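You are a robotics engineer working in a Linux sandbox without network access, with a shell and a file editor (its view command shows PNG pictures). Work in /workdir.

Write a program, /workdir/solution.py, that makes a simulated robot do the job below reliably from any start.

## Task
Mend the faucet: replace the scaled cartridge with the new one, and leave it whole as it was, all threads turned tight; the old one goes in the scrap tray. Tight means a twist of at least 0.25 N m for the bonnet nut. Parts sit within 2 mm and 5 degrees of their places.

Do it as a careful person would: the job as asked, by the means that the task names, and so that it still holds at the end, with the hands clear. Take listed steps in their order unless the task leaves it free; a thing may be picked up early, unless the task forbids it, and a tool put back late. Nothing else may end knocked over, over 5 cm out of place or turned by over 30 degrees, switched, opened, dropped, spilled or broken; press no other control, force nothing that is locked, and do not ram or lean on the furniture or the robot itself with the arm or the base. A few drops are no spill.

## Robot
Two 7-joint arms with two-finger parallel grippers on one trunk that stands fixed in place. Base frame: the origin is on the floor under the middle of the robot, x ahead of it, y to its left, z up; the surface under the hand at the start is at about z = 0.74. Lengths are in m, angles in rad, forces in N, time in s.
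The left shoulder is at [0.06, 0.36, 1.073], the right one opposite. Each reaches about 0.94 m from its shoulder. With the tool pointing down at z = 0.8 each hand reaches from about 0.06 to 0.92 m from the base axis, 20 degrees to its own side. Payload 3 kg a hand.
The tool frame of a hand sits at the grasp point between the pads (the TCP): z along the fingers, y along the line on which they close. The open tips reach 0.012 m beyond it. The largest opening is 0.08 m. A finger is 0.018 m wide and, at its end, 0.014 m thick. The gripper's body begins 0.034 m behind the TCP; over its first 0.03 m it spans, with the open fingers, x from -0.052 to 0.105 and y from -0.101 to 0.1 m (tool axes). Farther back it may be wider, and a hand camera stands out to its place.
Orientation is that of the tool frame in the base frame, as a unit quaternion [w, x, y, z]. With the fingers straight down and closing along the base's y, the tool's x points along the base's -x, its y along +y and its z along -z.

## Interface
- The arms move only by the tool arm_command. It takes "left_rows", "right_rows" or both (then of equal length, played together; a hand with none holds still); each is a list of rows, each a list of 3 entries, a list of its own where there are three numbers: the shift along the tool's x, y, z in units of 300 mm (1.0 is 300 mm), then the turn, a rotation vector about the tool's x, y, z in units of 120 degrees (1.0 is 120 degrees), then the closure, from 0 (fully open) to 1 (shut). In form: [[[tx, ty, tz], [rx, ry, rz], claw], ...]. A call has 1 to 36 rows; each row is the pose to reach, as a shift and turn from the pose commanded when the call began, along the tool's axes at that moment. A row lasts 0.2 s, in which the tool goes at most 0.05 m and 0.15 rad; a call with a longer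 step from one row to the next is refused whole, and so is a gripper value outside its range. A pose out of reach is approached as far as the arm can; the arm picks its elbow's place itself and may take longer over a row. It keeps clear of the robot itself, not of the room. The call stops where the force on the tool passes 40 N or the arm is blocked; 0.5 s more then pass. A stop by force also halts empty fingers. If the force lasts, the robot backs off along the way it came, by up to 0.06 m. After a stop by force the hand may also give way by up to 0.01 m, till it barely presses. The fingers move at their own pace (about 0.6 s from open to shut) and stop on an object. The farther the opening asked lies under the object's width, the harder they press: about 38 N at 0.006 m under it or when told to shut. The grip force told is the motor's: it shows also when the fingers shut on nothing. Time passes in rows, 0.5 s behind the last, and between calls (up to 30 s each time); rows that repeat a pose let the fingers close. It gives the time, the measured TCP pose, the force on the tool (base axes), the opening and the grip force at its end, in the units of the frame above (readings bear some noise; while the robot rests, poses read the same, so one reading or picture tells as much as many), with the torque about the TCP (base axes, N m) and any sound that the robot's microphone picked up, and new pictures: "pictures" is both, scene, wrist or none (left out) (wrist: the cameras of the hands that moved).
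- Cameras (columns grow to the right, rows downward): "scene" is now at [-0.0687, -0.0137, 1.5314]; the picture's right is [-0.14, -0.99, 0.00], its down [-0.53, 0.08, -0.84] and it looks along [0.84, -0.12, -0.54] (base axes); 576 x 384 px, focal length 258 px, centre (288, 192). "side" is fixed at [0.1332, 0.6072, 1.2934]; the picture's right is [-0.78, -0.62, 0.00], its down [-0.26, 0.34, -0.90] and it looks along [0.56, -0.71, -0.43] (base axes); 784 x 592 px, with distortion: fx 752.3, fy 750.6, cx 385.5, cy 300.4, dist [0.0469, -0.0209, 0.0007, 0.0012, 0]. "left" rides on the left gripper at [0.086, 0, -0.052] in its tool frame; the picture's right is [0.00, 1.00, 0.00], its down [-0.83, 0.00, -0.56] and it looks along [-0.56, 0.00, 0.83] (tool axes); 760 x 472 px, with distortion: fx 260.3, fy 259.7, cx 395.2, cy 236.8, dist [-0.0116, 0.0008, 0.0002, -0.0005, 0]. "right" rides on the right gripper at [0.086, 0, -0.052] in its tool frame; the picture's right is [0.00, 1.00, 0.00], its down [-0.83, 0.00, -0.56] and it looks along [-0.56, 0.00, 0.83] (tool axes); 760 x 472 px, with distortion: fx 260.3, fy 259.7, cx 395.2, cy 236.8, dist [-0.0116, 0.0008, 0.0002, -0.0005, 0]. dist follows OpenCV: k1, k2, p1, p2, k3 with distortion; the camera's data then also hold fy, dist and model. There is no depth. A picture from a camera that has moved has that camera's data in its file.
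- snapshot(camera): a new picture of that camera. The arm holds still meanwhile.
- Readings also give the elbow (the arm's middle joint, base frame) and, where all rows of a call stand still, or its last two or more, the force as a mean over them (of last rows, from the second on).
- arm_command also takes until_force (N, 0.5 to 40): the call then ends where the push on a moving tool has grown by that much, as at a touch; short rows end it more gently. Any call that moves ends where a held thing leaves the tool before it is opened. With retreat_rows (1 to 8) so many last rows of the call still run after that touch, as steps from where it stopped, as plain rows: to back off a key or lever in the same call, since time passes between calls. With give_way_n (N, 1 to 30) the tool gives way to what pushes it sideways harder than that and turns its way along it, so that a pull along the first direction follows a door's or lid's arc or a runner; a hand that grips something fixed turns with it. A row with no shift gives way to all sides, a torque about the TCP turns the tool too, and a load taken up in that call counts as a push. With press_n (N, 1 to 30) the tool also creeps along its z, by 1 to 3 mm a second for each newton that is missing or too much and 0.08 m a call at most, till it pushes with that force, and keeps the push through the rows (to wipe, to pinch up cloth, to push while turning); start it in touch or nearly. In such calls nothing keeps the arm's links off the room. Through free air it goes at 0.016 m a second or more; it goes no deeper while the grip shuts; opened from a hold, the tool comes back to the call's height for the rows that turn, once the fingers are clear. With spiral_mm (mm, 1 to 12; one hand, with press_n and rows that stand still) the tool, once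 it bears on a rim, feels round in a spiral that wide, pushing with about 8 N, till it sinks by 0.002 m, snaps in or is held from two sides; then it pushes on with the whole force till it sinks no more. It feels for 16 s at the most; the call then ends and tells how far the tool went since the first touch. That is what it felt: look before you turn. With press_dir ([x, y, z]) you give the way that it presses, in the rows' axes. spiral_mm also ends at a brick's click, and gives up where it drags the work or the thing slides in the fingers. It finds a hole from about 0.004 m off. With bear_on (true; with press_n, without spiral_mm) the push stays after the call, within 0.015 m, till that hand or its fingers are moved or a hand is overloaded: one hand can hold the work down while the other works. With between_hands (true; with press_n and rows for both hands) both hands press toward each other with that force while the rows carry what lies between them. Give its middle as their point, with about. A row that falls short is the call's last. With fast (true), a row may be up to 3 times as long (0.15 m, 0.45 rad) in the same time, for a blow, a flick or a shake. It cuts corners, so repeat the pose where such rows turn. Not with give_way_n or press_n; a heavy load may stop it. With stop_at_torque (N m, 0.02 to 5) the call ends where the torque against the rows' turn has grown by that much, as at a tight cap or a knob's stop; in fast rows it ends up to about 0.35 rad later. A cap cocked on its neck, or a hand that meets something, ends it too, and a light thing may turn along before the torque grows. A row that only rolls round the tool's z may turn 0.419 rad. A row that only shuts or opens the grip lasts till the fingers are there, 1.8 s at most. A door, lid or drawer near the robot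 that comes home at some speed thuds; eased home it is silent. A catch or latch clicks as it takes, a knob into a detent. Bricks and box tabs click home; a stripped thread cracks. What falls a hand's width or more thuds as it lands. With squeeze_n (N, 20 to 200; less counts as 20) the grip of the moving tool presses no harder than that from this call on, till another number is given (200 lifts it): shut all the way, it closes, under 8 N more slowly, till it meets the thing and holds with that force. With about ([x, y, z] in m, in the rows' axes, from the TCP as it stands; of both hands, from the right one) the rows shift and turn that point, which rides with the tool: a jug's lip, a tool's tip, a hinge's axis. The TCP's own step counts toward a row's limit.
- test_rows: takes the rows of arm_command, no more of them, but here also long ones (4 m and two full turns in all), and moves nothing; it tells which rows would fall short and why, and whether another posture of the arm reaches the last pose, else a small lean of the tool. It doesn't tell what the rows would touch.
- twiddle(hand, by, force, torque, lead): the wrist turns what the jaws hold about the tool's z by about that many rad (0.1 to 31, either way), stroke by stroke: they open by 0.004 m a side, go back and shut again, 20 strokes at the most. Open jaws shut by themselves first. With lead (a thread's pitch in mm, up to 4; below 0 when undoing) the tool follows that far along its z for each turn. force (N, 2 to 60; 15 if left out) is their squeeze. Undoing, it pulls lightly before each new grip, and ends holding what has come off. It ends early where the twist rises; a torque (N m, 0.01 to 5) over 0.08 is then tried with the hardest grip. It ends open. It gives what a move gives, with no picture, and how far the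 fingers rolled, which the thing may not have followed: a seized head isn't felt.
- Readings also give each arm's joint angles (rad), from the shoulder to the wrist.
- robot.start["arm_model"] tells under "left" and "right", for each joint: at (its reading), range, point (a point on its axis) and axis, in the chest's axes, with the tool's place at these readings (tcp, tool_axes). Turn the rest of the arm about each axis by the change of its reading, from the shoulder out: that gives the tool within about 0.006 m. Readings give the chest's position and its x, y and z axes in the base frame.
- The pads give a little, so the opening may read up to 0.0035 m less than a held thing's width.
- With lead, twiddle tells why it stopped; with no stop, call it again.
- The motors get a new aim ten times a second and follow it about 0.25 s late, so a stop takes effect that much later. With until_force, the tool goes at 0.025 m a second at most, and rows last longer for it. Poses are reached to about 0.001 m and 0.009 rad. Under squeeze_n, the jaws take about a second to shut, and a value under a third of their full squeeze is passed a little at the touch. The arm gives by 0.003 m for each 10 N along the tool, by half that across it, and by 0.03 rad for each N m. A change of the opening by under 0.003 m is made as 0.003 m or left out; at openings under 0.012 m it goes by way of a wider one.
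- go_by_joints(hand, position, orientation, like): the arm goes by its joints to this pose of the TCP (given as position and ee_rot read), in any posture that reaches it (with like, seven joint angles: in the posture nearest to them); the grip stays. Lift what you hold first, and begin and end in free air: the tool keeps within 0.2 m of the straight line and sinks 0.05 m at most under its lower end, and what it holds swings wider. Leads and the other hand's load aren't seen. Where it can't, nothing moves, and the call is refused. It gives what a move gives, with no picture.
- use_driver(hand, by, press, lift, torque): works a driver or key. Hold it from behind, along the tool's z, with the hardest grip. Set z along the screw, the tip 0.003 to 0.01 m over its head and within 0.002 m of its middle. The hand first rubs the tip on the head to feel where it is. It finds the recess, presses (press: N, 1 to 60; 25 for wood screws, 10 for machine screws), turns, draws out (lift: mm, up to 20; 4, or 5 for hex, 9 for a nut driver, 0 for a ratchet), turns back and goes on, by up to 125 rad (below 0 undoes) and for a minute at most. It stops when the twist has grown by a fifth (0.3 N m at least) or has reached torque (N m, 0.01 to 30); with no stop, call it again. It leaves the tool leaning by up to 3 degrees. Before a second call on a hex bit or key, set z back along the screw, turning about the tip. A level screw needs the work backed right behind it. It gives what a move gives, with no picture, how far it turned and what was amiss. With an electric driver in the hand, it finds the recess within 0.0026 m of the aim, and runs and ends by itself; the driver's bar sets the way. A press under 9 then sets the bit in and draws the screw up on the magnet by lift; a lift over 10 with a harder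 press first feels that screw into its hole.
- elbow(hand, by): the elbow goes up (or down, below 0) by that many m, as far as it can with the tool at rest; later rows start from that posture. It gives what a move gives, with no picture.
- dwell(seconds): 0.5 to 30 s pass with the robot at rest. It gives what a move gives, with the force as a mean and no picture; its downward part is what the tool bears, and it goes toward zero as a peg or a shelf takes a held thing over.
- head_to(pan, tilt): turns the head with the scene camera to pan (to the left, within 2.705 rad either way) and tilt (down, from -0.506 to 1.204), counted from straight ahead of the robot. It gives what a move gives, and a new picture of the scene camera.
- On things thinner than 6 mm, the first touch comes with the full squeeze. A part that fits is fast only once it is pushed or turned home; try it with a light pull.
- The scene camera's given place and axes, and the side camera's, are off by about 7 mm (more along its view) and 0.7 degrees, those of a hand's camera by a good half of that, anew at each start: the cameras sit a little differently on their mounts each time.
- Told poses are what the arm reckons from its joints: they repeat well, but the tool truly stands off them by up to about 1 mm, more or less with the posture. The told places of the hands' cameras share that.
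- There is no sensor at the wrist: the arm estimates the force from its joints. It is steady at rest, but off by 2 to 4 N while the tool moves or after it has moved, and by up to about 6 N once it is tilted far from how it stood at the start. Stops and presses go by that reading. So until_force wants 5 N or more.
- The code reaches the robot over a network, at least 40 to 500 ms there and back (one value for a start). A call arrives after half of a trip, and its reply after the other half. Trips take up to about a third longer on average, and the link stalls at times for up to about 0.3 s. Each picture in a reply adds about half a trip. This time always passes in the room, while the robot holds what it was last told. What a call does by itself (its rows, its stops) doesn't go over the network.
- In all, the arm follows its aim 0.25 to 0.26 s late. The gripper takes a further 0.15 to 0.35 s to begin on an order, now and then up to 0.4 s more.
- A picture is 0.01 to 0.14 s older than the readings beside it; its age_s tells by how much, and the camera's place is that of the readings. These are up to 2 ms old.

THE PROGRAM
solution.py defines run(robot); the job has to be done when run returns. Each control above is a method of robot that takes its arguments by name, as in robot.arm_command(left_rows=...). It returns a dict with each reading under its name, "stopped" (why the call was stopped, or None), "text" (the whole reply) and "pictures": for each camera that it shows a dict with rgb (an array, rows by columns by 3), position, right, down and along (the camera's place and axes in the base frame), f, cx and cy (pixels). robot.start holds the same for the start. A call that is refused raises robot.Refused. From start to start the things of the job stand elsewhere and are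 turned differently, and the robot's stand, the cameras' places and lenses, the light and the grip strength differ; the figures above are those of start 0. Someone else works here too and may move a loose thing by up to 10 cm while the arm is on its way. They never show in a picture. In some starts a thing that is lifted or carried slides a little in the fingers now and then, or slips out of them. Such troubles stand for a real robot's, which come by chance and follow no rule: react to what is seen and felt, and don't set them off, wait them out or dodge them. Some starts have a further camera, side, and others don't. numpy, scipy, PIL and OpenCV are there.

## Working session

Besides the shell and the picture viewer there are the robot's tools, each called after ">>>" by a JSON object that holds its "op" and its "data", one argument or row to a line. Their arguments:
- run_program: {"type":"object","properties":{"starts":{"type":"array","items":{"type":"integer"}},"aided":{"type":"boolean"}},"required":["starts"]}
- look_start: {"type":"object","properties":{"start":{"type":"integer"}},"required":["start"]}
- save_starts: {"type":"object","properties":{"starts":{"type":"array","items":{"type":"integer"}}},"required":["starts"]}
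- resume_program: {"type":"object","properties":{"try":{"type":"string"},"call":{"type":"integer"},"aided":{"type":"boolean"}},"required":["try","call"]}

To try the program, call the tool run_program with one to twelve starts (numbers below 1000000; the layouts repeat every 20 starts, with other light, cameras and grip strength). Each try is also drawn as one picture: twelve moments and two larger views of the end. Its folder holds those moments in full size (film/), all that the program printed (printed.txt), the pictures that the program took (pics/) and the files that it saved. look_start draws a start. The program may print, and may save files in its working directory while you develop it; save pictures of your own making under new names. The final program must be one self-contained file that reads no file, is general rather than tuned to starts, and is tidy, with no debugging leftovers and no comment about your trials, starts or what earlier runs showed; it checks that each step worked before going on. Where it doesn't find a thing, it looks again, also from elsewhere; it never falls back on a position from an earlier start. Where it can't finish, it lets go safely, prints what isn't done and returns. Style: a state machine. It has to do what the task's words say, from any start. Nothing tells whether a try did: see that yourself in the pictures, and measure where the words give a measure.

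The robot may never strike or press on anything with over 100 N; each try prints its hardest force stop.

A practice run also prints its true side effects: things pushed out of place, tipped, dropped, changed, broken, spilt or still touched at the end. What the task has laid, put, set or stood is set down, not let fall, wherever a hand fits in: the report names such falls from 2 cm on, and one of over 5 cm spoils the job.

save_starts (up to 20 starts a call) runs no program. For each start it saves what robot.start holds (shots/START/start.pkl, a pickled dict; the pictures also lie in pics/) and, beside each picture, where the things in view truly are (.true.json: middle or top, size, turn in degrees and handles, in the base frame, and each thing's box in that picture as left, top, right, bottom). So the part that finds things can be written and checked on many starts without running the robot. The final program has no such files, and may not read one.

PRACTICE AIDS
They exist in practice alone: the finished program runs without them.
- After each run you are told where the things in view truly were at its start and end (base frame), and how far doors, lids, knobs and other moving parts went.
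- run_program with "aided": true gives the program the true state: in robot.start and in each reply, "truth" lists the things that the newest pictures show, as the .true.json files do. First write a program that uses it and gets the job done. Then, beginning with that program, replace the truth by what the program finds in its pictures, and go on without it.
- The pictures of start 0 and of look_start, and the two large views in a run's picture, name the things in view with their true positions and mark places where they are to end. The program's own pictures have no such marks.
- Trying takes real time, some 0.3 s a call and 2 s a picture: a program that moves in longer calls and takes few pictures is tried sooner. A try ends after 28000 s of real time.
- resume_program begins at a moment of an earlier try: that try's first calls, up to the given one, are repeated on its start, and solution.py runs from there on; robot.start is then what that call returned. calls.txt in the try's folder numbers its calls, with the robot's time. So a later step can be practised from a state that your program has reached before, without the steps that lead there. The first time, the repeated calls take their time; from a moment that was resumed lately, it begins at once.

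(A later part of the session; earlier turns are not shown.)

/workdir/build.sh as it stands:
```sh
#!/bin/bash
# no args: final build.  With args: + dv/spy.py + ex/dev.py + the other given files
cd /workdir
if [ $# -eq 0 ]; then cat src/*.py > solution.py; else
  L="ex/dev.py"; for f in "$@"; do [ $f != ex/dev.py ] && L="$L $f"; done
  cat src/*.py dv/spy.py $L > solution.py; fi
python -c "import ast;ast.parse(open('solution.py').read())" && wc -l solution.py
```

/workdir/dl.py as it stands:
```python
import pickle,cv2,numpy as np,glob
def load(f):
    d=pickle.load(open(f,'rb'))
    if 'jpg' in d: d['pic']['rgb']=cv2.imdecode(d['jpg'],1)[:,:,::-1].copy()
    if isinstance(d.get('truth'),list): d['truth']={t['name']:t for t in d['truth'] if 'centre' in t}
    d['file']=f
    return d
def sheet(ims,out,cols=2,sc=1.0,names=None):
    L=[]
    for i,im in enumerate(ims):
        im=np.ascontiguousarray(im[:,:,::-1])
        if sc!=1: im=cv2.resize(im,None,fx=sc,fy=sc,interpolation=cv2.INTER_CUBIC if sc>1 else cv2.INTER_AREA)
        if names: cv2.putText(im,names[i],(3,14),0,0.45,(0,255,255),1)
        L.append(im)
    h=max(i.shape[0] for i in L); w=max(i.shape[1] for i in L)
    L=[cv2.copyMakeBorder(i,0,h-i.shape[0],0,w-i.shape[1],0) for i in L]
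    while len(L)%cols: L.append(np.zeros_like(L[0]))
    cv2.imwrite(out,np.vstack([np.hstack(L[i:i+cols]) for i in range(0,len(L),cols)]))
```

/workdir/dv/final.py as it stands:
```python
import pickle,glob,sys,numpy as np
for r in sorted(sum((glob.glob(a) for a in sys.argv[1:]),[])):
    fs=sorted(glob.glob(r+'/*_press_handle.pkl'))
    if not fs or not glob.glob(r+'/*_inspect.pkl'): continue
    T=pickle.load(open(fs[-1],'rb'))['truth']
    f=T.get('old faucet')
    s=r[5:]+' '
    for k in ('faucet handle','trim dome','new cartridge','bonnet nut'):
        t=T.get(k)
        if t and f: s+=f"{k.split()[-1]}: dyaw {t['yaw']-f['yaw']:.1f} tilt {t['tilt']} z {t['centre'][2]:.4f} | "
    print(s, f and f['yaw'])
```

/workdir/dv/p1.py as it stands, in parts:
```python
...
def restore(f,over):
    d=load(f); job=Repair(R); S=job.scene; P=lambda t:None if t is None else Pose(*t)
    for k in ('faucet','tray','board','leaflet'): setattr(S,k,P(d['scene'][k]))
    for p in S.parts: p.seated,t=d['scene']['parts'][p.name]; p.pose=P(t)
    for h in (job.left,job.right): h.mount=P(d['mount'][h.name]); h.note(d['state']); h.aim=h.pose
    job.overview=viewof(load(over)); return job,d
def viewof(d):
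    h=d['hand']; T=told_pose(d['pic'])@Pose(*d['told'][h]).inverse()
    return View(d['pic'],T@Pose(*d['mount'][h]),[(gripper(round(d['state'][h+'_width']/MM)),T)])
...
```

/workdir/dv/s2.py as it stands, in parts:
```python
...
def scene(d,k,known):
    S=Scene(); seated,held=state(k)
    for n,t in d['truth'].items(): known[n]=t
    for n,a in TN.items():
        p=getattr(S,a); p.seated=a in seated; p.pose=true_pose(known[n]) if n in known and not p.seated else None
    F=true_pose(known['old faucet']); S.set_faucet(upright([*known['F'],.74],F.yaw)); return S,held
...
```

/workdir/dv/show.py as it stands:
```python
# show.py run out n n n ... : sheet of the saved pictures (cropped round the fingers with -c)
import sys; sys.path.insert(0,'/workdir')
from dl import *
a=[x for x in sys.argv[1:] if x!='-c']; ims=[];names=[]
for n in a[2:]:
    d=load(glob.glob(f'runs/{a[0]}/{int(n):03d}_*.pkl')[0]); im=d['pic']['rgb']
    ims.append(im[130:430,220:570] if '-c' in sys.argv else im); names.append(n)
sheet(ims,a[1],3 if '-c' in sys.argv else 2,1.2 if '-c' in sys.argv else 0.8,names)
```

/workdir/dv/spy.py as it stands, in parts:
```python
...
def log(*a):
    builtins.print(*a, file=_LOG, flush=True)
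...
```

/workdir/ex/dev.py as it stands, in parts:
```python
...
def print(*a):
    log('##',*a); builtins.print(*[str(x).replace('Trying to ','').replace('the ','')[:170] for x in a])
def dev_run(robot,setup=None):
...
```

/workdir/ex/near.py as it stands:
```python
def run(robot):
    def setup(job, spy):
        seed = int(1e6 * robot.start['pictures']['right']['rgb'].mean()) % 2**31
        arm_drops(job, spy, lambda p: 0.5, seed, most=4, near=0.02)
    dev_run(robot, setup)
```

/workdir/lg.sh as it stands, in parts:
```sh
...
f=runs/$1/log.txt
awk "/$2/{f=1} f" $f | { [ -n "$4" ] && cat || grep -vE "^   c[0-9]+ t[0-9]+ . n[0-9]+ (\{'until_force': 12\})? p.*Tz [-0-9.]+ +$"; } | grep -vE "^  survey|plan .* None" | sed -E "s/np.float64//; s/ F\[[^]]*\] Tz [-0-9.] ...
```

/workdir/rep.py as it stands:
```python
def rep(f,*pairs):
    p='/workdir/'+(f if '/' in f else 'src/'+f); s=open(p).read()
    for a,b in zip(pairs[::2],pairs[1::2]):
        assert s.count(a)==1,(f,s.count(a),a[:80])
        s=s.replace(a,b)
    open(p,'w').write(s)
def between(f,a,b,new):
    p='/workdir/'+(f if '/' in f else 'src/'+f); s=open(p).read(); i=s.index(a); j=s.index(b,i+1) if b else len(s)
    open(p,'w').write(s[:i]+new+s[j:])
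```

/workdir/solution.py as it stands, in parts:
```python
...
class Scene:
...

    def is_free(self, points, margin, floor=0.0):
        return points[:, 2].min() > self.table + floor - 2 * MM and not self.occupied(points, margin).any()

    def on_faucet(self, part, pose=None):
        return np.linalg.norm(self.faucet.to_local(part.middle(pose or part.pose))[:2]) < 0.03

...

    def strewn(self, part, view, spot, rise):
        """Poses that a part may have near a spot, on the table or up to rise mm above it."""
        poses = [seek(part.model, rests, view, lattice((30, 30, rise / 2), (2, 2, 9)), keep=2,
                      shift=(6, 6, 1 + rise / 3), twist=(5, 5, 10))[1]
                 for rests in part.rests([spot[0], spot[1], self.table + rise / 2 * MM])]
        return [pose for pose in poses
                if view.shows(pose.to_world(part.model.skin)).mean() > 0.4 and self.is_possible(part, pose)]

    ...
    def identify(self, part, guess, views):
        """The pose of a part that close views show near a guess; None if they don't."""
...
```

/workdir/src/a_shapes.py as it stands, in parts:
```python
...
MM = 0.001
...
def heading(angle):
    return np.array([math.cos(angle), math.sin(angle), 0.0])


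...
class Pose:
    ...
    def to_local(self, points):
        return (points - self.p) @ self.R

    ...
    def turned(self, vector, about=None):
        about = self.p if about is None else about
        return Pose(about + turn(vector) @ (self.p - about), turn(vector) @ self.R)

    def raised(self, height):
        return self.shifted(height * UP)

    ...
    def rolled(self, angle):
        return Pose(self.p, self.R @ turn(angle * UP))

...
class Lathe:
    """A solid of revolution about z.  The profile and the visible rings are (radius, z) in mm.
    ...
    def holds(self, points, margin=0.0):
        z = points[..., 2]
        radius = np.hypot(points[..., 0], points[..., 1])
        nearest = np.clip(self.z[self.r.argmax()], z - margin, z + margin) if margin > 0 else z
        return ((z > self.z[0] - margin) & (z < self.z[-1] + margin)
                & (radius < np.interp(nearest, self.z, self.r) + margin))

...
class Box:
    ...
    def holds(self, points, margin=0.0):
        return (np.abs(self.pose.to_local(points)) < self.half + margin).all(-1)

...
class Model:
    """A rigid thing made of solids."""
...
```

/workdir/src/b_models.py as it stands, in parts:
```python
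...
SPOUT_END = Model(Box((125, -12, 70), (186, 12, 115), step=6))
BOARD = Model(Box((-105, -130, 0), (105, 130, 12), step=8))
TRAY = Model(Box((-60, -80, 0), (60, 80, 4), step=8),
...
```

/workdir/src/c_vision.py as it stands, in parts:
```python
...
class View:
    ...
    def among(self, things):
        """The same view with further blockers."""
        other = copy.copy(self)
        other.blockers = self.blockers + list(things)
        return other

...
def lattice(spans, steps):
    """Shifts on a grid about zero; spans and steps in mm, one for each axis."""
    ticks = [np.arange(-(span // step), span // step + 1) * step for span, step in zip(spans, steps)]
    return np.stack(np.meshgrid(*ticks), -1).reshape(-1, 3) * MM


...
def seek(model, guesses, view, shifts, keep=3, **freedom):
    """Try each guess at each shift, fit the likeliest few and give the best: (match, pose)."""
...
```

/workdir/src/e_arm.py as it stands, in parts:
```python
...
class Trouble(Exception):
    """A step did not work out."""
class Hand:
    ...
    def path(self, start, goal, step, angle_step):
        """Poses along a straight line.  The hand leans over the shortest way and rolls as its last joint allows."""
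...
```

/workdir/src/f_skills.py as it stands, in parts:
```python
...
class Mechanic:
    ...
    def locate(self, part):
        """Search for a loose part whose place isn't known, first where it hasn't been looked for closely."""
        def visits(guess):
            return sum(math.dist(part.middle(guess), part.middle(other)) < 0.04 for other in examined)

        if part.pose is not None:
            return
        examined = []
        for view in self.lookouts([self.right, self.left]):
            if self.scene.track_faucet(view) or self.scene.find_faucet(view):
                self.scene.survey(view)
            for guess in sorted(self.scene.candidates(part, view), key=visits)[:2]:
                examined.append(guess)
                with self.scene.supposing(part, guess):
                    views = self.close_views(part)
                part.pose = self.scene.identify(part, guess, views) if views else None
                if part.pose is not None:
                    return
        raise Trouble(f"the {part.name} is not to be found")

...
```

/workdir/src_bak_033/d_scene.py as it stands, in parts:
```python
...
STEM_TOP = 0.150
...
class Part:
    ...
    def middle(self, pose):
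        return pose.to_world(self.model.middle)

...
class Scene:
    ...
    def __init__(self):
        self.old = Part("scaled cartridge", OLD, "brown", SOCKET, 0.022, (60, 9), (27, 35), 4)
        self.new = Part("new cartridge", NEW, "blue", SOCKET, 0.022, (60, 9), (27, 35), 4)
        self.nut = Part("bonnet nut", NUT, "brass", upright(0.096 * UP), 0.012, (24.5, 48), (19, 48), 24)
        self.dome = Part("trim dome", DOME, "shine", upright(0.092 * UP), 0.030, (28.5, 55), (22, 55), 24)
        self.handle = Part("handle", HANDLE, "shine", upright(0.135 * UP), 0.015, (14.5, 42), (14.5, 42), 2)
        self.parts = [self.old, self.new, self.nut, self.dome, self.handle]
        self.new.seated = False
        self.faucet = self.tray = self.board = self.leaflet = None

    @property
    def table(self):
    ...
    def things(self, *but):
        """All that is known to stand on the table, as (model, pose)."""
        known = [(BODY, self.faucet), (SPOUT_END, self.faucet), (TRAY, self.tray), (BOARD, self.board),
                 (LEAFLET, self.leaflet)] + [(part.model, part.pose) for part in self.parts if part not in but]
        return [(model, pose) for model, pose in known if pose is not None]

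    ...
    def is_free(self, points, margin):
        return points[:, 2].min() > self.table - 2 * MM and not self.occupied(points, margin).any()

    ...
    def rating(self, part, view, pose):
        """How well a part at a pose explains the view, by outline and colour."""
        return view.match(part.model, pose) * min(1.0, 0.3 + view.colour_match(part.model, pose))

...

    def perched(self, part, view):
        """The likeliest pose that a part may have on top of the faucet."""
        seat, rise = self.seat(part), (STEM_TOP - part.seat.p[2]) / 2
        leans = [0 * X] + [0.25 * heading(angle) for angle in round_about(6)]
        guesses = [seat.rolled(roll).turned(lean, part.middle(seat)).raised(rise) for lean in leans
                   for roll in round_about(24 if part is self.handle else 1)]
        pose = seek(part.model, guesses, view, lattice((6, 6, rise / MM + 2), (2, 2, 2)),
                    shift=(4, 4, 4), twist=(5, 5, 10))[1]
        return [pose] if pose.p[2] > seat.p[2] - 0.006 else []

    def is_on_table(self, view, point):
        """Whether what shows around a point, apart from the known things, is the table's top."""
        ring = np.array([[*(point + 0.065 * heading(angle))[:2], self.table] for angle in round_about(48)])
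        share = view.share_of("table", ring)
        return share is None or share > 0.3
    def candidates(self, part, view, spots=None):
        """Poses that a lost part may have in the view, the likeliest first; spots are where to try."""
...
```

```bash
cd /workdir && grep -E "^==|^##|examine|candidates|pic |passed|40 N" runs/047_start101/log.txt | sed -E "s/Trying to //; s/bonnet |trim |scaled //; s/\.[0-9]([] ])/\1/g; s/ yaw -?[0-9]+ tilt/ t/g; s/'//g" | awk '/ pic /{p=p"#"$3;next} {print p,$0; p=""}' | cut -c1-170 | awk '/== PULL_DOME t 159/{f=1} /== UNSCREW/{f=0} /== SCRAP_OLD t 638/{f=1} /== SEAT_NEW t 828/{f=0} /== SEAT_NEW t 878/{f=1} /== SEAT_NEW t 1178/{f=0} f'; grep -B7 -A1 "c422 \|c501 " runs/047_start101/log.txt | grep "^   c" | cut -c1-220
```

```text
 == PULL_DOME t 159.1
#18   candidates dome [[682 -96 832] t 18, [780 -77 756] t 30, [733 198 783] t 118, [984 510 757] t 29] 8.8s
#19#20   examine dome None None 2.5s
#21#22   examine dome None None 7.9s
#23   candidates dome [[680 -107 852] t 42, [765 -229 757] t 31, [607 141 767] t 61, [697 225 767] t 54] 16.0s
#24#25   examine dome None None 6.7s
#26#27   examine dome None None 7.3s
 ## unwind [0.197, 1.014, 0.813, 1.251, -0.733, 1.171, -0.29]
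#28   candidates dome [[663 -19 756] t 24, [675 -97 842] t 18, [747 200 770] t 90] 3.4s
#29#30   examine dome None None 5.8s
#31#32   examine dome None None 6.5s
#33   candidates dome [[681 -108 849] t 18, [701 -257 741] t 4, [425 87 766] t 59, [719 530 765] t 55] 8.4s
#34#35   examine dome None None 6.6s
#36#37   examine dome None None 5.6s
#38   candidates dome [[239 -146 771] t 90, [293 -7 779] t 110, [294 93 779] t 110, [597 129 768] t 66] 7.2s
 ## pull the dome off: the right arm fell short
 == RECOVER t 366.7
 == PULL_DOME t 373.5
 ## unwind [-0.12, -1.721, 1.482, 3.032, 1.496, 1.747, -0.288]
#39   candidates dome [[680 -99 855] t 17, [802 -70 771] t 92, [592 135 765] t 56, [733 198 783] t 118] 7.0s
#40#41   examine dome [682 -99 854] t 18 ERR mid [0 0 -1] tilt 18 true 18 2.3s
 == SCRAP_OLD t 638.1
#63   candidates cartridge [[682 -81 856] t 29, [794 -57 774] t 115, [747 258 761] t 89, [857 526 748] t 29] 8.7s
#64#65   examine cartridge None None 4.1s
#66#67   examine cartridge None None 7.2s
#68   candidates cartridge [[679 -92 838] t 1, [802 -190 743] t 6, [712 179 772] t 113, [475 578 754] t 38] 19.9s
#69 ## unwind [-0.269, 1.018, 0.787, 1.229, -0.719, 1.171, 0.922]
#70   examine cartridge None None 7.9s
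#71#72   examine cartridge None None 9.1s
#73   candidates cartridge [[671 -85 851] t 1] 2.9s
#74#75   examine cartridge [673 -84 846] t 0 ERR [1 -0 -1] t 0 true 0 4.0s
 == SEAT_NEW t 878.4
#86   candidates new cartridge [[780 -76 777] t 124, [681 -101 847] t 27] 8.3s
#87#88   examine new cartridge None None 7.8s
#89#90   examine new cartridge None None 3.1s
#91   candidates new cartridge [[760 -190 770] t 111, [956 -662 775] t 112] 19.7s
#92#93   examine new cartridge None None 7.8s
#94   candidates new cartridge [[704 -35 752] t 37, [678 -125 867] t 31] 4.4s
#95#96   examine new cartridge None None 7.2s
 ## unwind [-0.112, 0.96, 0.819, 1.358, -0.719, 1.126, -0.267]
#97#98   examine new cartridge None None 3.1s
#99   candidates new cartridge [[682 -201 775] t 118] 8.7s
#100#101   examine new cartridge None None 7.2s
#102   candidates new cartridge [] 9.0s
#103   candidates new cartridge [[671 -89 828] t 21, [751 -227 760] t 68] 9.1s
#104#105   examine new cartridge None None 6.7s
#106#107   examine new cartridge None None 3.1s
#108   candidates new cartridge [[707 -139 775] t 117, [680 -104 851] t 33] 10.4s
#109#110   examine new cartridge None None 6.5s
#111#112   examine new cartridge None None 2.2s
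#113   candidates new cartridge [[723 -137 760] t 69, [673 -107 848] t 31] 10.7s
#114    c422 t1171 r n1  p[0.7385, -0.1159, 0.9015] j567 [-0.504, 1.038, -0.332] w 0.0798 F[3.3, 0.6, 4] Tz -0.18  stopped in row 1 (right hand): the force on the tool pa
 ## put the new cartridge in: the right arm met something
 == RECOVER t 1171.3
   c418 t1163 l n18  p[0.459, 0.6003, 1.0801] j567 [0.005, 1.072, -0.545] w 0.0802 F[1.7, 0.3, -0.1] Tz 0.02  
   c419 t1167 r n17  p[0.7299, -0.1106, 0.8856] j567 [-0.365, 0.977, 0.803] w 0.0802 F[-0.6, -0.7, -0.6] Tz -0.12  
   c420 pic 114 right 
   c421 t1170 r n10  p[0.7383, -0.1167, 0.8988] j567 [-0.517, 1.035, -0.326] w 0.0794 F[10.3, 9.5, 18.0] Tz -0.99  
   c422 t1171 r n1  p[0.7385, -0.1159, 0.9015] j567 [-0.504, 1.038, -0.332] w 0.0798 F[3.3, 0.6, 4.6] Tz -0.18  stopped in row 1 (right hand): the force on the tool passed its limit at 43
   c497 t1431 r n16  p[0.4599, -0.6005, 1.0804] j567 [-0.052, 1.072, -0.504] w 0.0802 F[1.4, -0.2, -1.7] Tz -0.14  
   c498 t1436 l n18  p[0.6214, 0.0, 1.0696] j567 [-0.148, 1.613, 0.668] w 0.0802 F[0.1, 0.7, 0.8] Tz -0.03  
   c499 pic 140 left 
   c500 t1451 l n18  p[0.4602, 0.6001, 1.0788] j567 [0.009, 1.075, -0.55] w 0.0802 F[0.0, 0.2, -0.1] Tz 0.06  
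   c501 t1455 r n17  p[0.717, -0.1313, 0.8939] j567 [-0.143, 0.911, -0.506] w 0.0802 F[-0.9, -0.6, 1.8] Tz 0.05  stopped in row 17 (right hand): the force on the tool passed its limit at 4
```

```bash
cd /workdir && python dv/show.py 047_start101 v/a.png -c 19 20 64 65 89 90 && python - <<'E'
import pickle,glob
for n in (19,64,89,114,140):
    d=pickle.load(open(glob.glob(f'runs/047_start101/{n:03d}_*')[0],'rb'))
    print(n,{k:(v['centre'],v['tilt']) for k,v in d['truth'].items() if 'cartr' in k or 'dome' in k})
E
grep -A9 "pic 20 \|pic 65 \|pic 90 " runs/047_start101/log.txt | grep refine | cut -c1-130
```

```text
19 {'new cartridge': ([0.589, -0.225, 0.785], 0), 'trim dome': ([0.66, -0.099, 0.88], 50), 'scaled cartridge': ([0.681, -0.099, 0.858], 0)}
64 {'new cartridge': ([0.589, -0.225, 0.785], 0), 'trim dome': ([0.53, -0.1, 0.759], 0), 'scaled cartridge': ([0.671, -0.084, 0.881], 0)}
89 {'new cartridge': ([0.69, -0.087, 0.866], 75), 'trim dome': ([0.53, -0.1, 0.759], 0), 'scaled cartridge': ([0.677, 0.246, 0.777], 0)}
114 {'new cartridge': ([0.689, -0.085, 0.866], 68), 'trim dome': ([0.53, -0.1, 0.759], 0), 'scaled cartridge': ([0.677, 0.246, 0.777], 0)}
140 {'new cartridge': ([0.687, -0.088, 0.862], 97), 'trim dome': ([0.53, -0.1, 0.759], 0), 'scaled cartridge': ([0.677, 0.246, 0.777], 0)}
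  refine trim dome r 0.32 [667.0 -83.3 820.7] yaw 92 tilt 20 ERR mid [0.7 18.0 -40.8] tilt 20 true 50
  refine trim dome r 0.42 [662.0 -83.0 833.3] yaw 90 tilt 6 ERR mid [0.2 17.1 -27.1] tilt 6 true 50
  refine trim dome r 0.40 [669.1 -93.2 842.5] yaw 96 tilt 33 ERR mid [19.5 3.3 -21.0] tilt 33 true 50
  refine trim dome r 0.47 [660.2 -87.2 844.3] yaw 91 tilt 5 ERR mid [1.5 10.8 -16.1] tilt 5 true 50
  refine trim dome r 0.16 [679.3 -100.5 823.6] yaw 102 tilt 25 ERR mid [25.0 4.7 -38.6] tilt 25 true 50
  refine trim dome r 0.13 [683.4 -97.3 822.4] yaw 90 tilt 0 ERR mid [23.4 1.7 -37.9] tilt 0 true 50
  refine scaled cartridge r 0.38 [695.0 -67.9 841.6] yaw -68 tilt 26 ERR [22.7 16.1 -6.4] yaw 112.3 tilt 26.4 true 0
  refine scaled cartridge r 0.22 [706.9 -104.4 817.3] yaw 77 tilt 34 ERR [34.6 -20.4 -30.7] yaw -103.3 tilt 34.2 true 0
  refine scaled cartridge r 0.42 [690.0 -68.4 833.3] yaw -173 tilt 16 ERR [17.7 15.6 -14.7] yaw 7.0 tilt 16.3 true 0
  refine scaled cartridge r 0.41 [679.1 -103.1 836.9] yaw -176 tilt 18 ERR [6.8 -19.1 -11.1] yaw 4.3 tilt 18.1 true 0
  refine scaled cartridge r 0.36 [675.8 -112.3 857.3] yaw 58 tilt 31 ERR [3.5 -28.3 9.3] yaw -122.2 tilt 30.8 true 0
  refine scaled cartridge r 0.29 [664.2 -120.5 842.4] yaw 154 tilt 6 ERR [-8.1 -36.5 -5.6] yaw -25.9 tilt 5.5 true 0
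  refine new cartridge r 0.12 [684.6 -112.2 838.2] yaw -145 tilt 27 ERR mid [-19.7 -22.8 1.3] tilt 27 true 75
  refine new cartridge r 0.28 [686.5 -104.7 842.6] yaw 84 tilt 41 ERR mid [-16.0 -0.5 1.2] tilt 41 true 75
```

View /workdir/v/a.png

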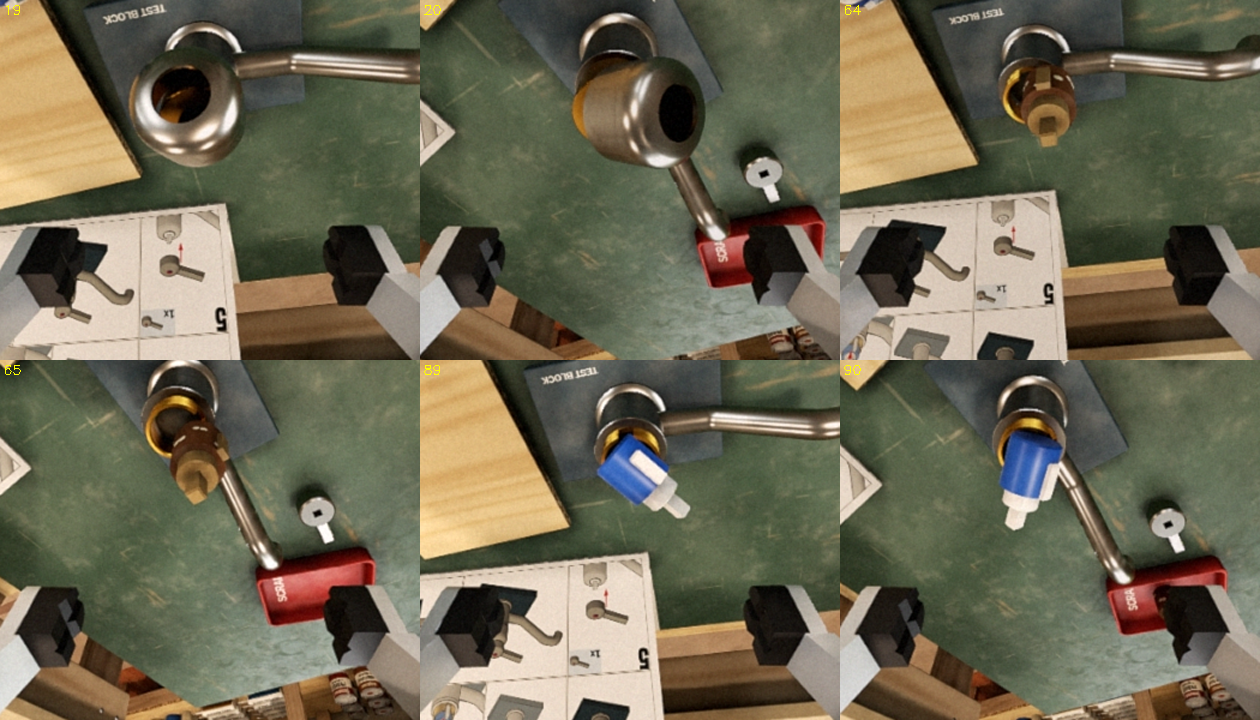

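```bash
cd /workdir && python - <<'E'
from rep import *
between('d_scene.py', "    def perched(self, part, view):", "    def strewn(self", '''    def perched(self, part, view):
        """Poses that a part may have on top of the faucet: on its axis, or caught there askew."""
        seat, rise = self.seat(part), (STEM_TOP - part.seat.p[2]) / 2
        rolls = round_about(24 if part is self.handle else 1)
        on_axis, astray = lattice((4, 4, rise / MM + 2), (2, 2, 2)), lattice((24, 24, rise / MM), (2, 2, 7))
        kinds = [(0, 1, on_axis), (0, 1, astray), (0.3, 6, astray)]
        if part is not self.handle:
            kinds += [(tilt, 12, astray) for tilt in (0.6, 0.9, 1.25, 1.6)]
        poses = [seek(part.model, [seat.rolled(roll).turned(tilt * heading(angle), part.middle(seat)).raised(rise)
                                   for angle in round_about(sides) for roll in rolls],
                      view, shifts, shift=(4, 4, 4), twist=(7, 7, 10))[1] for tilt, sides, shifts in kinds]
        return [pose for pose in poses if part.middle(pose)[2] > part.middle(seat)[2] - 0.006]

''')
rep('d_scene.py', '''    def is_free(self, points, margin, floor=0.0):
        return points[:, 2].min()''', '''    def is_free(self, points, margin, floor=0.0):
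        """Whether points are clear of all things.  A part that is missing may be on top of the faucet."""
        if self.is_part_missing and PERCH.holds(self.faucet.to_local(points), margin).any():
            return False
        return points[:, 2].min()''', '''        self.faucet = self.tray = self.board = self.leaflet = None
''', '''        self.faucet = self.tray = self.board = self.leaflet = None
        self.is_part_missing = False
''')
rep('b_models.py', '''BOARD = Model(''', '''PERCH = Model(Lathe([(50, 95), (50, 185)]))
BOARD = Model(''')
rep('f_skills.py', '''        examined = []
''', '''        examined, self.scene.is_part_missing = [], True
''', '''                if part.pose is not None:
                    return
        raise Trouble(f"the {part.name} is not to be found")''', '''                if part.pose is not None:
                    self.scene.is_part_missing = False
                    return
        raise Trouble(f"the {part.name} is not to be found")''')
E
cat > dv/q6.py <<'E'
# q6.py run part lookout:close,close ...  -> candidates of the lookout, then identify from the best one near the truth
import sys; sys.path.insert(0,'/workdir')
from dv.p1 import *
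run,pn=sys.argv[1:3]
for arg in sys.argv[3:]:
    a,_,b=arg.partition(':'); F=lambda n:glob.glob(f'runs/{run}/{int(n):03d}_*')[0]
    job,d=restore(F(a),F(5)); S=job.scene; part=getattr(S,pn); part.pose=None; v=viewof(d); t=time.time()
    tr=lambda d:next((v for k,v in d['truth'].items() if k.endswith(part.name)),None)
    c=S.candidates(part,v); vv=v.among(S.things(part)); T=tr(d)
    print(arg,'true',T and (T['centre'],T['tilt']),[(np.round(part.middle(p),3).tolist(),round(math.degrees(p.tilt)),round(S.rating(part,vv,p),2)) for p in c[:3]],f'{time.time()-t:.0f}s')
    if b:
        ds=[load(F(n)) for n in b.split(',')]; T=tr(ds[-1]); views=[viewof(x) for x in ds]; t=time.time()
        guess=min(c,key=lambda p:np.linalg.norm(part.middle(p)-T['centre'])); p=S.identify(part,guess,views)
        print('    ',None if p is None else (f'tilt {math.degrees(p.tilt):.0f}',np.round((part.middle(p)-T['centre'])*1000,1),[round(S.rating(part,v.among(S.things(part)),p),2) for v in views]),'true',T['tilt'],f'{time.time()-t:.0f}s')
E
export OMP_NUM_THREADS=1; (python dv/q6.py 047_start101 dome 18:19,20 23 28:31,32 33 39:40,41; python dv/q6.py 047_start101 old 63:64,65 68 73:74,75) > /tmp/a.txt & python dv/q6.py 047_start101 new 86:89,90 94:97,98 103:106,107 108:111,112 91 113; wait; cat /tmp/a.txt
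```

```text
86:89,90 true ([0.69, -0.087, 0.866], 75) [([0.692, -0.087, 0.861], 74, 0.63), ([0.806, -0.071, 0.759], 124, 0.5)] 14s
     ('tilt 75', array([ 2.9, -0.3, -4.4]), [0.56, 0.58]) true 75 7s
94:97,98 true ([0.69, -0.087, 0.866], 75) [([0.689, -0.089, 0.867], 75, 0.57), ([0.724, -0.022, 0.761], 118, 0.32)] 6s
     ('tilt 74', array([ 2.9, -0.4, -5. ]), [0.53, 0.52]) true 75 8s
103:106,107 true ([0.69, -0.087, 0.866], 75) [([0.75, -0.256, 0.761], 112, 0.46), ([0.673, -0.079, 0.882], 92, 0.36)] 8s
     ('tilt 74', array([ 2.5, -0.5, -4.2]), [0.56, 0.51]) true 75 8s
108:111,112 true ([0.69, -0.087, 0.866], 75) [([0.689, -0.087, 0.866], 75, 0.61), ([0.737, -0.14, 0.761], 120, 0.39)] 11s
     ('tilt 67', array([ 1.7, -0.2, -2.9]), [0.6, 0.54]) true 68 7s
91 true ([0.69, -0.087, 0.866], 75) [([0.689, -0.086, 0.863], 74, 0.57), ([0.791, -0.197, 0.759], 110, 0.43)] 16s
113 true ([0.689, -0.085, 0.866], 68) [([0.689, -0.086, 0.861], 71, 0.59), ([0.735, -0.11, 0.78], 39, 0.36), ([0.956, -0.127, 0.763], 90, 0.27)] 13s
18:19,20 true ([0.66, -0.099, 0.88], 50) [([0.689, -0.093, 0.851], 52, 0.73), ([0.778, -0.061, 0.774], 60, 0.5), ([0.716, 0.202, 0.774], 118, 0.43)] 9s
     ('tilt 49', array([-0.5,  0.1, -1.1]), [0.67, 0.74]) true 50 6s
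23 true ([0.66, -0.099, 0.88], 50) [([0.661, -0.101, 0.876], 48, 0.76), ([0.763, -0.221, 0.774], 32, 0.67), ([0.625, 0.142, 0.777], 62, 0.64)] 14s
28:31,32 true ([0.66, -0.099, 0.88], 50) [([0.67, -0.024, 0.774], 24, 0.67), ([0.658, -0.096, 0.876], 50, 0.69), ([0.729, 0.205, 0.77], 90, 0.28)] 6s
     None true 18 0s
33 true ([0.678, -0.095, 0.875], 18) [([0.678, -0.103, 0.868], 18, 0.87), ([0.701, -0.257, 0.761], 3, 0.5), ([0.719, 0.547, 0.776], 54, 0.64)] 8s
39:40,41 true ([0.678, -0.095, 0.875], 18) [([0.678, -0.095, 0.873], 17, 0.73), ([0.817, -0.07, 0.773], 33, 0.49), ([0.755, 0.311, 0.773], 34, 0.61)] 10s
     ('tilt 18', array([ 0.8,  0.1, -1.4]), [0.75, 0.74]) true 18 7s
63:64,65 true ([0.671, -0.084, 0.881], 0) [([0.677, -0.083, 0.875], 0, 0.63), ([0.822, -0.047, 0.761], 115, 0.46), ([0.741, 0.226, 0.762], 90, 0.32)] 13s
     ('tilt 0', array([ 2.7,  0.1, -3. ]), [0.67, 0.58]) true 0 9s
68 true ([0.671, -0.084, 0.881], 0) [([0.681, -0.093, 0.87], 1, 0.59), ([0.801, -0.195, 0.776], 6, 0.37), ([0.731, 0.203, 0.759], 113, 0.39)] 18s
73:74,75 true ([0.671, -0.084, 0.881], 0) [([0.672, -0.084, 0.881], 1, 0.65), ([0.696, -0.01, 0.776], 2, 0.48)] 6s
     ('tilt 0', array([ 2.4, -0.4, -2.4]), [0.64, 0.55]) true 0 8s
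```

```bash
cd /workdir && cat > dg.sh <<'E'
#!/bin/bash
# dg.sh run [from-regex] [n] : events digest
awk "/${2:-.}/{f=1} f" runs/$1/log.txt | grep -E "^==|^##|examine|  plan .*[0-9]\)\)|passed its|blocked|  gap|wrench" | grep -v "== RECOVER\|lost its hold" | sed -E "s/np.float64//; s/Trying to [^:]*://; s/bonnet |trim |scaled //; s/\.[0-9]([] ])/\1/g; s/ [0-9.]+s$//; s/ j567.*stopped/ ST/" | awk '/plan/{p=$0;next} {if(p!=""){print p;p=""} print}' | cut -c1-125 | head -${3:-70}
E
chmod +x dg.sh; ./build.sh ex/near.py
```

```text
2006 solution.py
```

>>> {"op": "run_program", "data": {
  "starts": [102,103,104,105,106,107],
  "aided": true
}}

```text
start 102: the program ran to its end; ended at 1011 s after 527 calls; force stops 0; side effects: none; picture: runs/048_start102/film.png
truly, at the start (base frame, m): new cartridge middle [0.714, -0.203, 0.785], turned 70.0 degrees; trim dome middle [0.732, -0.049, 0.852], turned -90.0 degrees; faucet handle middle [0.732, -0.023, 0.891], turned -90.0 degrees; scrap tray top [0.798, 0.286, 0.744], turned -75.0 degrees; faucet parts board middle [0.745, -0.276, 0.746], turned -98.0 degrees; scrap tray middle [0.798, 0.286, 0.755], turned -75.0 degrees
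truly, at the end (base frame, m): new cartridge middle [0.73, -0.049, 0.858], turned -91.0 degrees; trim dome middle [0.732, -0.049, 0.852], turned -93.0 degrees; faucet handle middle [0.731, -0.023, 0.891], turned -89.0 degrees; scaled cartridge middle [0.799, 0.286, 0.777], turned -90.0 degrees; scrap tray top [0.798, 0.286, 0.744], turned -75.0 degrees
pull handle off: right hand lost its hold
pull trim dome off: right hand lost its hold
press trim dome on: right hand lost its hold
press trim dome on: right hand lost its hold
press handle on: right hand lost its hold
The faucet is mended.
[t 1011 calls 519 pics 115 cpu 136]

start 103: the program ran to its end; ended at 1220 s after 570 calls; force stops 0; side effects: none; picture: runs/048_start103/film.png
truly, at the start (base frame, m): new cartridge middle [0.716, -0.126, 0.759], turned -170.0 degrees; trim dome middle [0.632, -0.049, 0.852], turned -90.0 degrees; faucet handle middle [0.632, -0.023, 0.891], turned -90.0 degrees; scrap tray top [0.677, 0.289, 0.744], turned -76.0 degrees; scrap tray middle [0.677, 0.289, 0.755], turned -76.0 degrees; old faucet middle [0.632, 0.0, 0.797], turned -90.0 degrees; faucet parts board middle [0.663, -0.305, 0.746], turned -80.0 degrees; faucet leaflet middle [0.922, -0.25, 0.873], turned -90.0 degrees
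truly, at the end (base frame, m): new cartridge middle [0.63, -0.049, 0.858], turned -90.0 degrees; trim dome middle [0.632, -0.049, 0.852], turned 31.0 degrees; faucet handle middle [0.631, -0.023, 0.891], turned -88.0 degrees; scaled cartridge middle [0.676, 0.289, 0.762], turned -150.0 degrees; scrap tray top [0.677, 0.289, 0.744], turned -76.0 degrees
pull handle off: right hand lost its hold
unscrew bonnet nut: right hand lost its hold
put scaled cartridge in scrap tray: left hand lost its hold
put new cartridge in: right hand lost its hold
press trim dome on: right hand lost its hold
The faucet is mended.
[t 1219 calls 562 pics 126 cpu 193]

start 104: the program ran to its end; ended at 1022 s after 533 calls; force stops 0; side effects: none; picture: runs/048_start104/film.png
truly, at the start (base frame, m): new cartridge middle [0.882, -0.181, 0.785], turned -16.0 degrees; trim dome middle [0.732, 0.001, 0.852], turned -90.0 degrees; faucet handle middle [0.732, 0.027, 0.891], turned -90.0 degrees; scrap tray top [0.804, 0.313, 0.744], turned -84.0 degrees; faucet parts board middle [0.745, -0.228, 0.746], turned -98.0 degrees; scrap tray middle [0.804, 0.313, 0.755], turned -84.0 degrees
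truly, at the end (base frame, m): new cartridge middle [0.73, 0.0, 0.858], turned -90.0 degrees; trim dome middle [0.732, 0.001, 0.852], turned -94.0 degrees; faucet handle middle [0.731, 0.027, 0.891], turned -89.0 degrees; scaled cartridge middle [0.8, 0.304, 0.76], turned -90.0 degrees; scrap tray top [0.804, 0.313, 0.744], turned -84.0 degrees
pull handle off: right hand lost its hold
pull trim dome off: right hand lost its hold
unscrew bonnet nut: right hand lost its hold
put scaled cartridge in scrap tray: left hand lost its hold
put scaled cartridge in scrap tray: left hand lost its hold
The faucet is mended.
[t 1022 calls 525 pics 114 cpu 140]

start 105: the program ran to its end; ended at 940 s after 478 calls; force stops 0; side effects: none; picture: runs/048_start105/film.png
truly, at the start (base frame, m): new cartridge middle [0.686, -0.206, 0.785], turned -81.0 degrees; trim dome middle [0.732, -0.049, 0.852], turned -90.0 degrees; faucet handle middle [0.732, -0.023, 0.891], turned -90.0 degrees; scrap tray top [0.793, 0.293, 0.744], turned -118.0 degrees; scrap tray middle [0.793, 0.293, 0.755], turned -118.0 degrees; old faucet middle [0.732, 0.0, 0.797], turned -90.0 degrees
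truly, at the end (base frame, m): new cartridge middle [0.73, -0.05, 0.858], turned -92.0 degrees; trim dome middle [0.732, -0.049, 0.852], turned -87.0 degrees; faucet handle middle [0.732, -0.023, 0.891], turned -90.0 degrees; scaled cartridge middle [0.791, 0.294, 0.777], turned -90.0 degrees; scrap tray top [0.793, 0.293, 0.744], turned -118.0 degrees
pull trim dome off: right hand lost its hold
put new cartridge in: right hand lost its hold
screw bonnet nut tight: right hand lost its hold
press handle on: right hand lost its hold
The faucet is mended.
[t 940 calls 470 pics 104 cpu 154]

start 106: the program ran to its end; ended at 1287 s after 570 calls; force stops 0; side effects: none; picture: runs/048_start106/film.png
truly, at the start (base frame, m): new cartridge middle [0.725, -0.179, 0.785], turned 141.0 degrees; trim dome middle [0.682, -0.049, 0.852], turned -90.0 degrees; faucet handle middle [0.682, -0.023, 0.891], turned -90.0 degrees; scrap tray top [0.675, 0.295, 0.744], turned -80.0 degrees; faucet parts board middle [0.697, -0.284, 0.746], turned -78.0 degrees; old faucet middle [0.682, 0.0, 0.797], turned -90.0 degrees; faucet leaflet middle [0.963, -0.242, 0.873], turned -91.0 degrees
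truly, at the end (base frame, m): new cartridge middle [0.681, -0.049, 0.858], turned -90.0 degrees; trim dome middle [0.682, -0.049, 0.852], turned -94.0 degrees; faucet handle middle [0.682, -0.023, 0.891], turned -88.0 degrees; scaled cartridge middle [0.672, 0.296, 0.777], turned -90.0 degrees; scrap tray top [0.675, 0.295, 0.744], turned -80.0 degrees
pull handle off: right hand lost its hold
unscrew bonnet nut: right hand lost its hold
unscrew bonnet nut: right hand lost its hold
unscrew bonnet nut: right hand lost its hold
press handle on: handle does not sit in its place
The faucet is mended.
[t 1287 calls 562 pics 122 cpu 131]

start 107: the program ran to its end; ended at 1117 s after 571 calls; force stops 0; side effects: none; picture: runs/048_start107/film.png
truly, at the start (base frame, m): new cartridge middle [0.718, -0.227, 0.785], turned 152.0 degrees; trim dome middle [0.632, -0.049, 0.852], turned -90.0 degrees; faucet handle middle [0.632, -0.023, 0.891], turned -90.0 degrees; scrap tray top [0.626, 0.257, 0.744], turned -116.0 degrees; scrap tray middle [0.626, 0.257, 0.755], turned -116.0 degrees; faucet parts board middle [0.645, -0.305, 0.746], turned -72.0 degrees; old faucet middle [0.632, 0.0, 0.797], turned -90.0 degrees
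truly, at the end (base frame, m): new cartridge middle [0.631, -0.049, 0.858], turned -90.0 degrees; trim dome middle [0.632, -0.049, 0.852], turned -5.0 degrees; faucet handle middle [0.632, -0.023, 0.891], turned -89.0 degrees; scaled cartridge middle [0.622, 0.253, 0.777], turned -73.0 degrees; scrap tray top [0.626, 0.257, 0.744], turned -116.0 degrees
unscrew bonnet nut: right hand lost its hold
unscrew bonnet nut: right hand lost its hold
put scaled cartridge in scrap tray: left hand lost its hold
put scaled cartridge in scrap tray: fingers missed scaled cartridge
put new cartridge in: right hand lost its hold
screw bonnet nut tight: right hand lost its hold
press trim dome on: right hand lost its hold
The faucet is mended.
[t 1117 calls 565 pics 123 cpu 223]
```

```bash
cd /workdir; awk '/== PRESS_HANDLE/{f=1} f' runs/048_start106/log.txt | grep -E "press_n|pop|refine|gap|##|held|w 0.066" | sed -E 's/j567 \[[^]]*\]//' | cut -c1-150 | head -40; python dv/final.py 'runs/048_*' | cut -c1-150; grep -h wrench runs/04[678]*/log.txt | tr '\n' ' '
```

```text
  refine handle r 0.61 [538.3 11.7 765.0] yaw -111 tilt 175 ERR mid [10.2 23.3 -3.5] tilt 175 true 177
  refine handle r 0.59 [538.9 12.5 764.3] yaw -111 tilt 175 ERR mid [10.4 24.3 -4.3] tilt 175 true 177
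  refine handle r 0.54 [538.5 12.5 764.4] yaw -110 tilt 175 ERR mid [9.9 24.3 -4.2] tilt 175 true 177
   c424 t1009 r n2  p[0.5396, 0.0127, 0.8154]  w 0.066 F[-1.5, 0.5, -1.7] Tz 0.04  
   c425 t1010 r n3 {'until_force': 12} p[0.5384, 0.0124, 0.8005]  w 0.066 F[-0.1, 0.3, -0.6] Tz 0.06  
   c426 t1013 r n7 {'until_force': 12} p[0.5386, 0.0125, 0.7684]  w 0.0663 F[-0.5, -2.3, 4.7] Tz -0.09  
  refine handle r 0.49 [538.5 12.5 765.4] yaw -111 tilt 175 ERR mid [10.0 24.3 -3.2] tilt 175 true 176
   c428 t1015 r n1 {'until_force': 12} p[0.5384, 0.0126, 0.7684]  w 0.066 F[0.6, -0.9, 6.0] Tz -0.06  
  held handle m 0.47 [-2.0 -0.0 5.3] lean -163.5 shift [-1.1 -0.0 1.1] rot 3 ERR mid [12.1 24.7 -4.8] tilt 179 true 176
  held handle m 0.50 [-1.5 0.0 4.8] lean -164.6 shift [0.5 0.0 -0.5] rot 1 ERR mid [-11.3 23.4 -4.4] tilt 179 true 177
  held handle m 0.52 [-9.2 -0.0 8.1] lean -165.9 shift [-7.7 -0.0 3.3] rot 2 ERR mid [-6.0 27.0 -9.6] tilt 179 true 177
  refine handle r 0.61 [492.2 -109.1 764.6] yaw -57 tilt 175 ERR mid [-12.4 22.7 -4.0] tilt 175 true 177
  refine handle r 0.60 [492.9 -109.6 765.2] yaw -59 tilt 175 ERR mid [-11.8 22.0 -3.4] tilt 175 true 177
  refine handle r 0.60 [489.0 -110.9 764.4] yaw -60 tilt 175 ERR mid [-15.1 21.2 -4.1] tilt 175 true 176
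  held handle m 0.46 [-1.3 -0.0 8.2] lean 143.8 shift [-2.8 0.0 1.9] rot 1 ERR mid [-16.1 20.6 -4.5] tilt 178 true 177
  held handle m 0.41 [-12.8 -0.0 15.0] lean 140.1 shift [-11.5 -0.0 6.7] rot 4 ERR mid [28.2 -2.2 -16.2] tilt 89 true 95
  held handle m 0.40 [-11.2 -0.0 13.9] lean 140.4 shift [1.5 -0.0 -1.1] rot 2 ERR mid [27.4 -1.7 -15.0] tilt 90 true 96
  refine handle r 0.64 [528.3 7.4 760.9] yaw 179 tilt 87 ERR mid [26.8 -1.2 5.8] tilt 87 true 90
  refine handle r 0.73 [528.2 8.4 759.6] yaw 180 tilt 89 ERR mid [27.1 -0.2 3.9] tilt 89 true 90
  refine handle r 0.68 [528.4 8.0 760.9] yaw 180 tilt 90 ERR mid [27.3 -0.6 4.8] tilt 90 true 90
  held handle m 0.74 [-1.2 -0.0 2.1] lean 81.3 shift [-0.4 -0.0 0.0] rot 0 ERR mid [27.0 -1.2 4.5] tilt 90 true 90
  held handle m 0.72 [-1.2 -0.0 1.9] lean 81.9 shift [-0.0 -0.0 -0.1] rot 1 ERR mid [26.7 3.0 2.9] tilt 30 true 29
  held handle m 0.73 [-1.8 -0.0 2.1] lean 82.5 shift [-0.6 -0.0 0.2] rot 1 ERR mid [27.4 3.7 2.1] tilt 31 true 30
  refine handle r 0.60 [486.7 -163.4 740.9] yaw -137 tilt 0 ERR [1.7 -1.2 0.9] yaw -0.2 tilt 0.0 true 0
  refine handle r 0.58 [486.9 -162.4 739.9] yaw -138 tilt 0 ERR [1.9 -0.2 -0.1] yaw -1.5 tilt 0.0 true 0
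   c494 t1142 r n2  p[0.4872, -0.1633, 0.8056]  w 0.066 F[0.9, 1.6, -0.8] Tz 0.09  
   c495 t1144 r n4 {'until_force': 12} p[0.4869, -0.1625, 0.7894]  w 0.066 F[0.4, 0.1, -0.1] Tz 0.09  
   c496 t1146 r n7 {'until_force': 12} p[0.4861, -0.1622, 0.7545]  w 0.066 F[-1.1, -0.9, 1.6] Tz 0.08  
  refine handle r 0.53 [487.1 -161.8 740.2] yaw -138 tilt 0 ERR [2.1 0.5 0.2] yaw -1.0 tilt 0.0 true 0
   c498 t1148 r n1 {'until_force': 12} p[0.4872, -0.1623, 0.7547]  w 0.066 F[-1.5, -1.2, 1.1] Tz 0.05  
  held handle m 0.54 [-0.5 -0.0 14.3] lean 1.5 shift [-0.5 -0.0 0.2] rot 1 ERR [2.3 2.0 0.3] yaw -0.1 tilt 1.5 true 0
  held handle m 0.66 [0.2 -0.0 13.9] lean 0.4 shift [0.7 0.0 -0.4] rot 2 ERR [1.0 0.1 1.8] yaw 0.6 tilt 1.4 true 1
  held handle m 0.65 [0.2 -0.0 13.9] lean 0.3 shift [0.0 -0.0 -0.0] rot 0 ERR [1.6 -0.5 0.6] yaw 1.2 tilt 0.3 true 0
  gap 22.7
  held handle m 0.62 [0.3 -0.0 13.9] lean 0.3 shift [0.1 0.0 -0.0] rot 0 ERR [1.3 -0.7 0.3] yaw 1.3 tilt 0.3 true 0
  gap 13.5
   c513 t1177 r n10 {'press_n': 10, 'spiral_mm': 3} p[0.683, -0.0497, 0.8909]  w 0.0421 F[-0.6, -0.6, -0.5] Tz 0.09  stopped in row 10 (right hand): i
  held handle m 0.62 [0.3 -0.0 13.8] lean 0.4 shift [0.0 0.0 -0.1] rot 0 ERR [2.1 0.0 1.1] yaw 0.9 tilt 0.4 true 0
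  gap 2.9
   c515 t1181 r n10 {'press_n': 20} p[0.6837, -0.0498, 0.8909]  w 0.0421 F[-7.8, -5.1, 18.8] Tz 0.1  
048_start102 handle: dyaw 1.0 tilt 0 z 0.8910 | dome: dyaw -3.0 tilt 0 z 0.8520 | cartridge: dyaw -1.0 tilt 0 z 0.8580 |  -90.0
048_start103 handle: dyaw 2.0 tilt 0 z 0.8910 | dome: dyaw 121.0 tilt 0 z 0.8520 | cartridge: dyaw 0.0 tilt 0 z 0.8580 |  -90.0
048_start104 handle: dyaw 1.0 tilt 0 z 0.8910 | dome: dyaw -4.0 tilt 0 z 0.8520 | cartridge: dyaw 0.0 tilt 0 z 0.8580 |  -90.0
048_start105 handle: dyaw 0.0 tilt 0 z 0.8910 | dome: dyaw 3.0 tilt 0 z 0.8520 | cartridge: dyaw -2.0 tilt 0 z 0.8580 |  -90.0
048_start106 handle: dyaw 2.0 tilt 0 z 0.8910 | dome: dyaw -4.0 tilt 0 z 0.8520 | cartridge: dyaw 0.0 tilt 0 z 0.8580 |  -90.0
048_start107 handle: dyaw 1.0 tilt 0 z 0.8910 | dome: dyaw 85.0 tilt 0 z 0.8520 | cartridge: dyaw 0.0 tilt 0 z 0.8580 | nut: dyaw 159.0 tilt 0 z 0.849
  wrench 0.98 grip 35.7   wrench 0.86 grip 41.7   wrench 0.54 grip 38.8   wrench 0.81 grip 34.8   wrench 0.70 grip 32.6   wrench 1.03 grip 40.8   wrench 0.73 grip 38.7 
```

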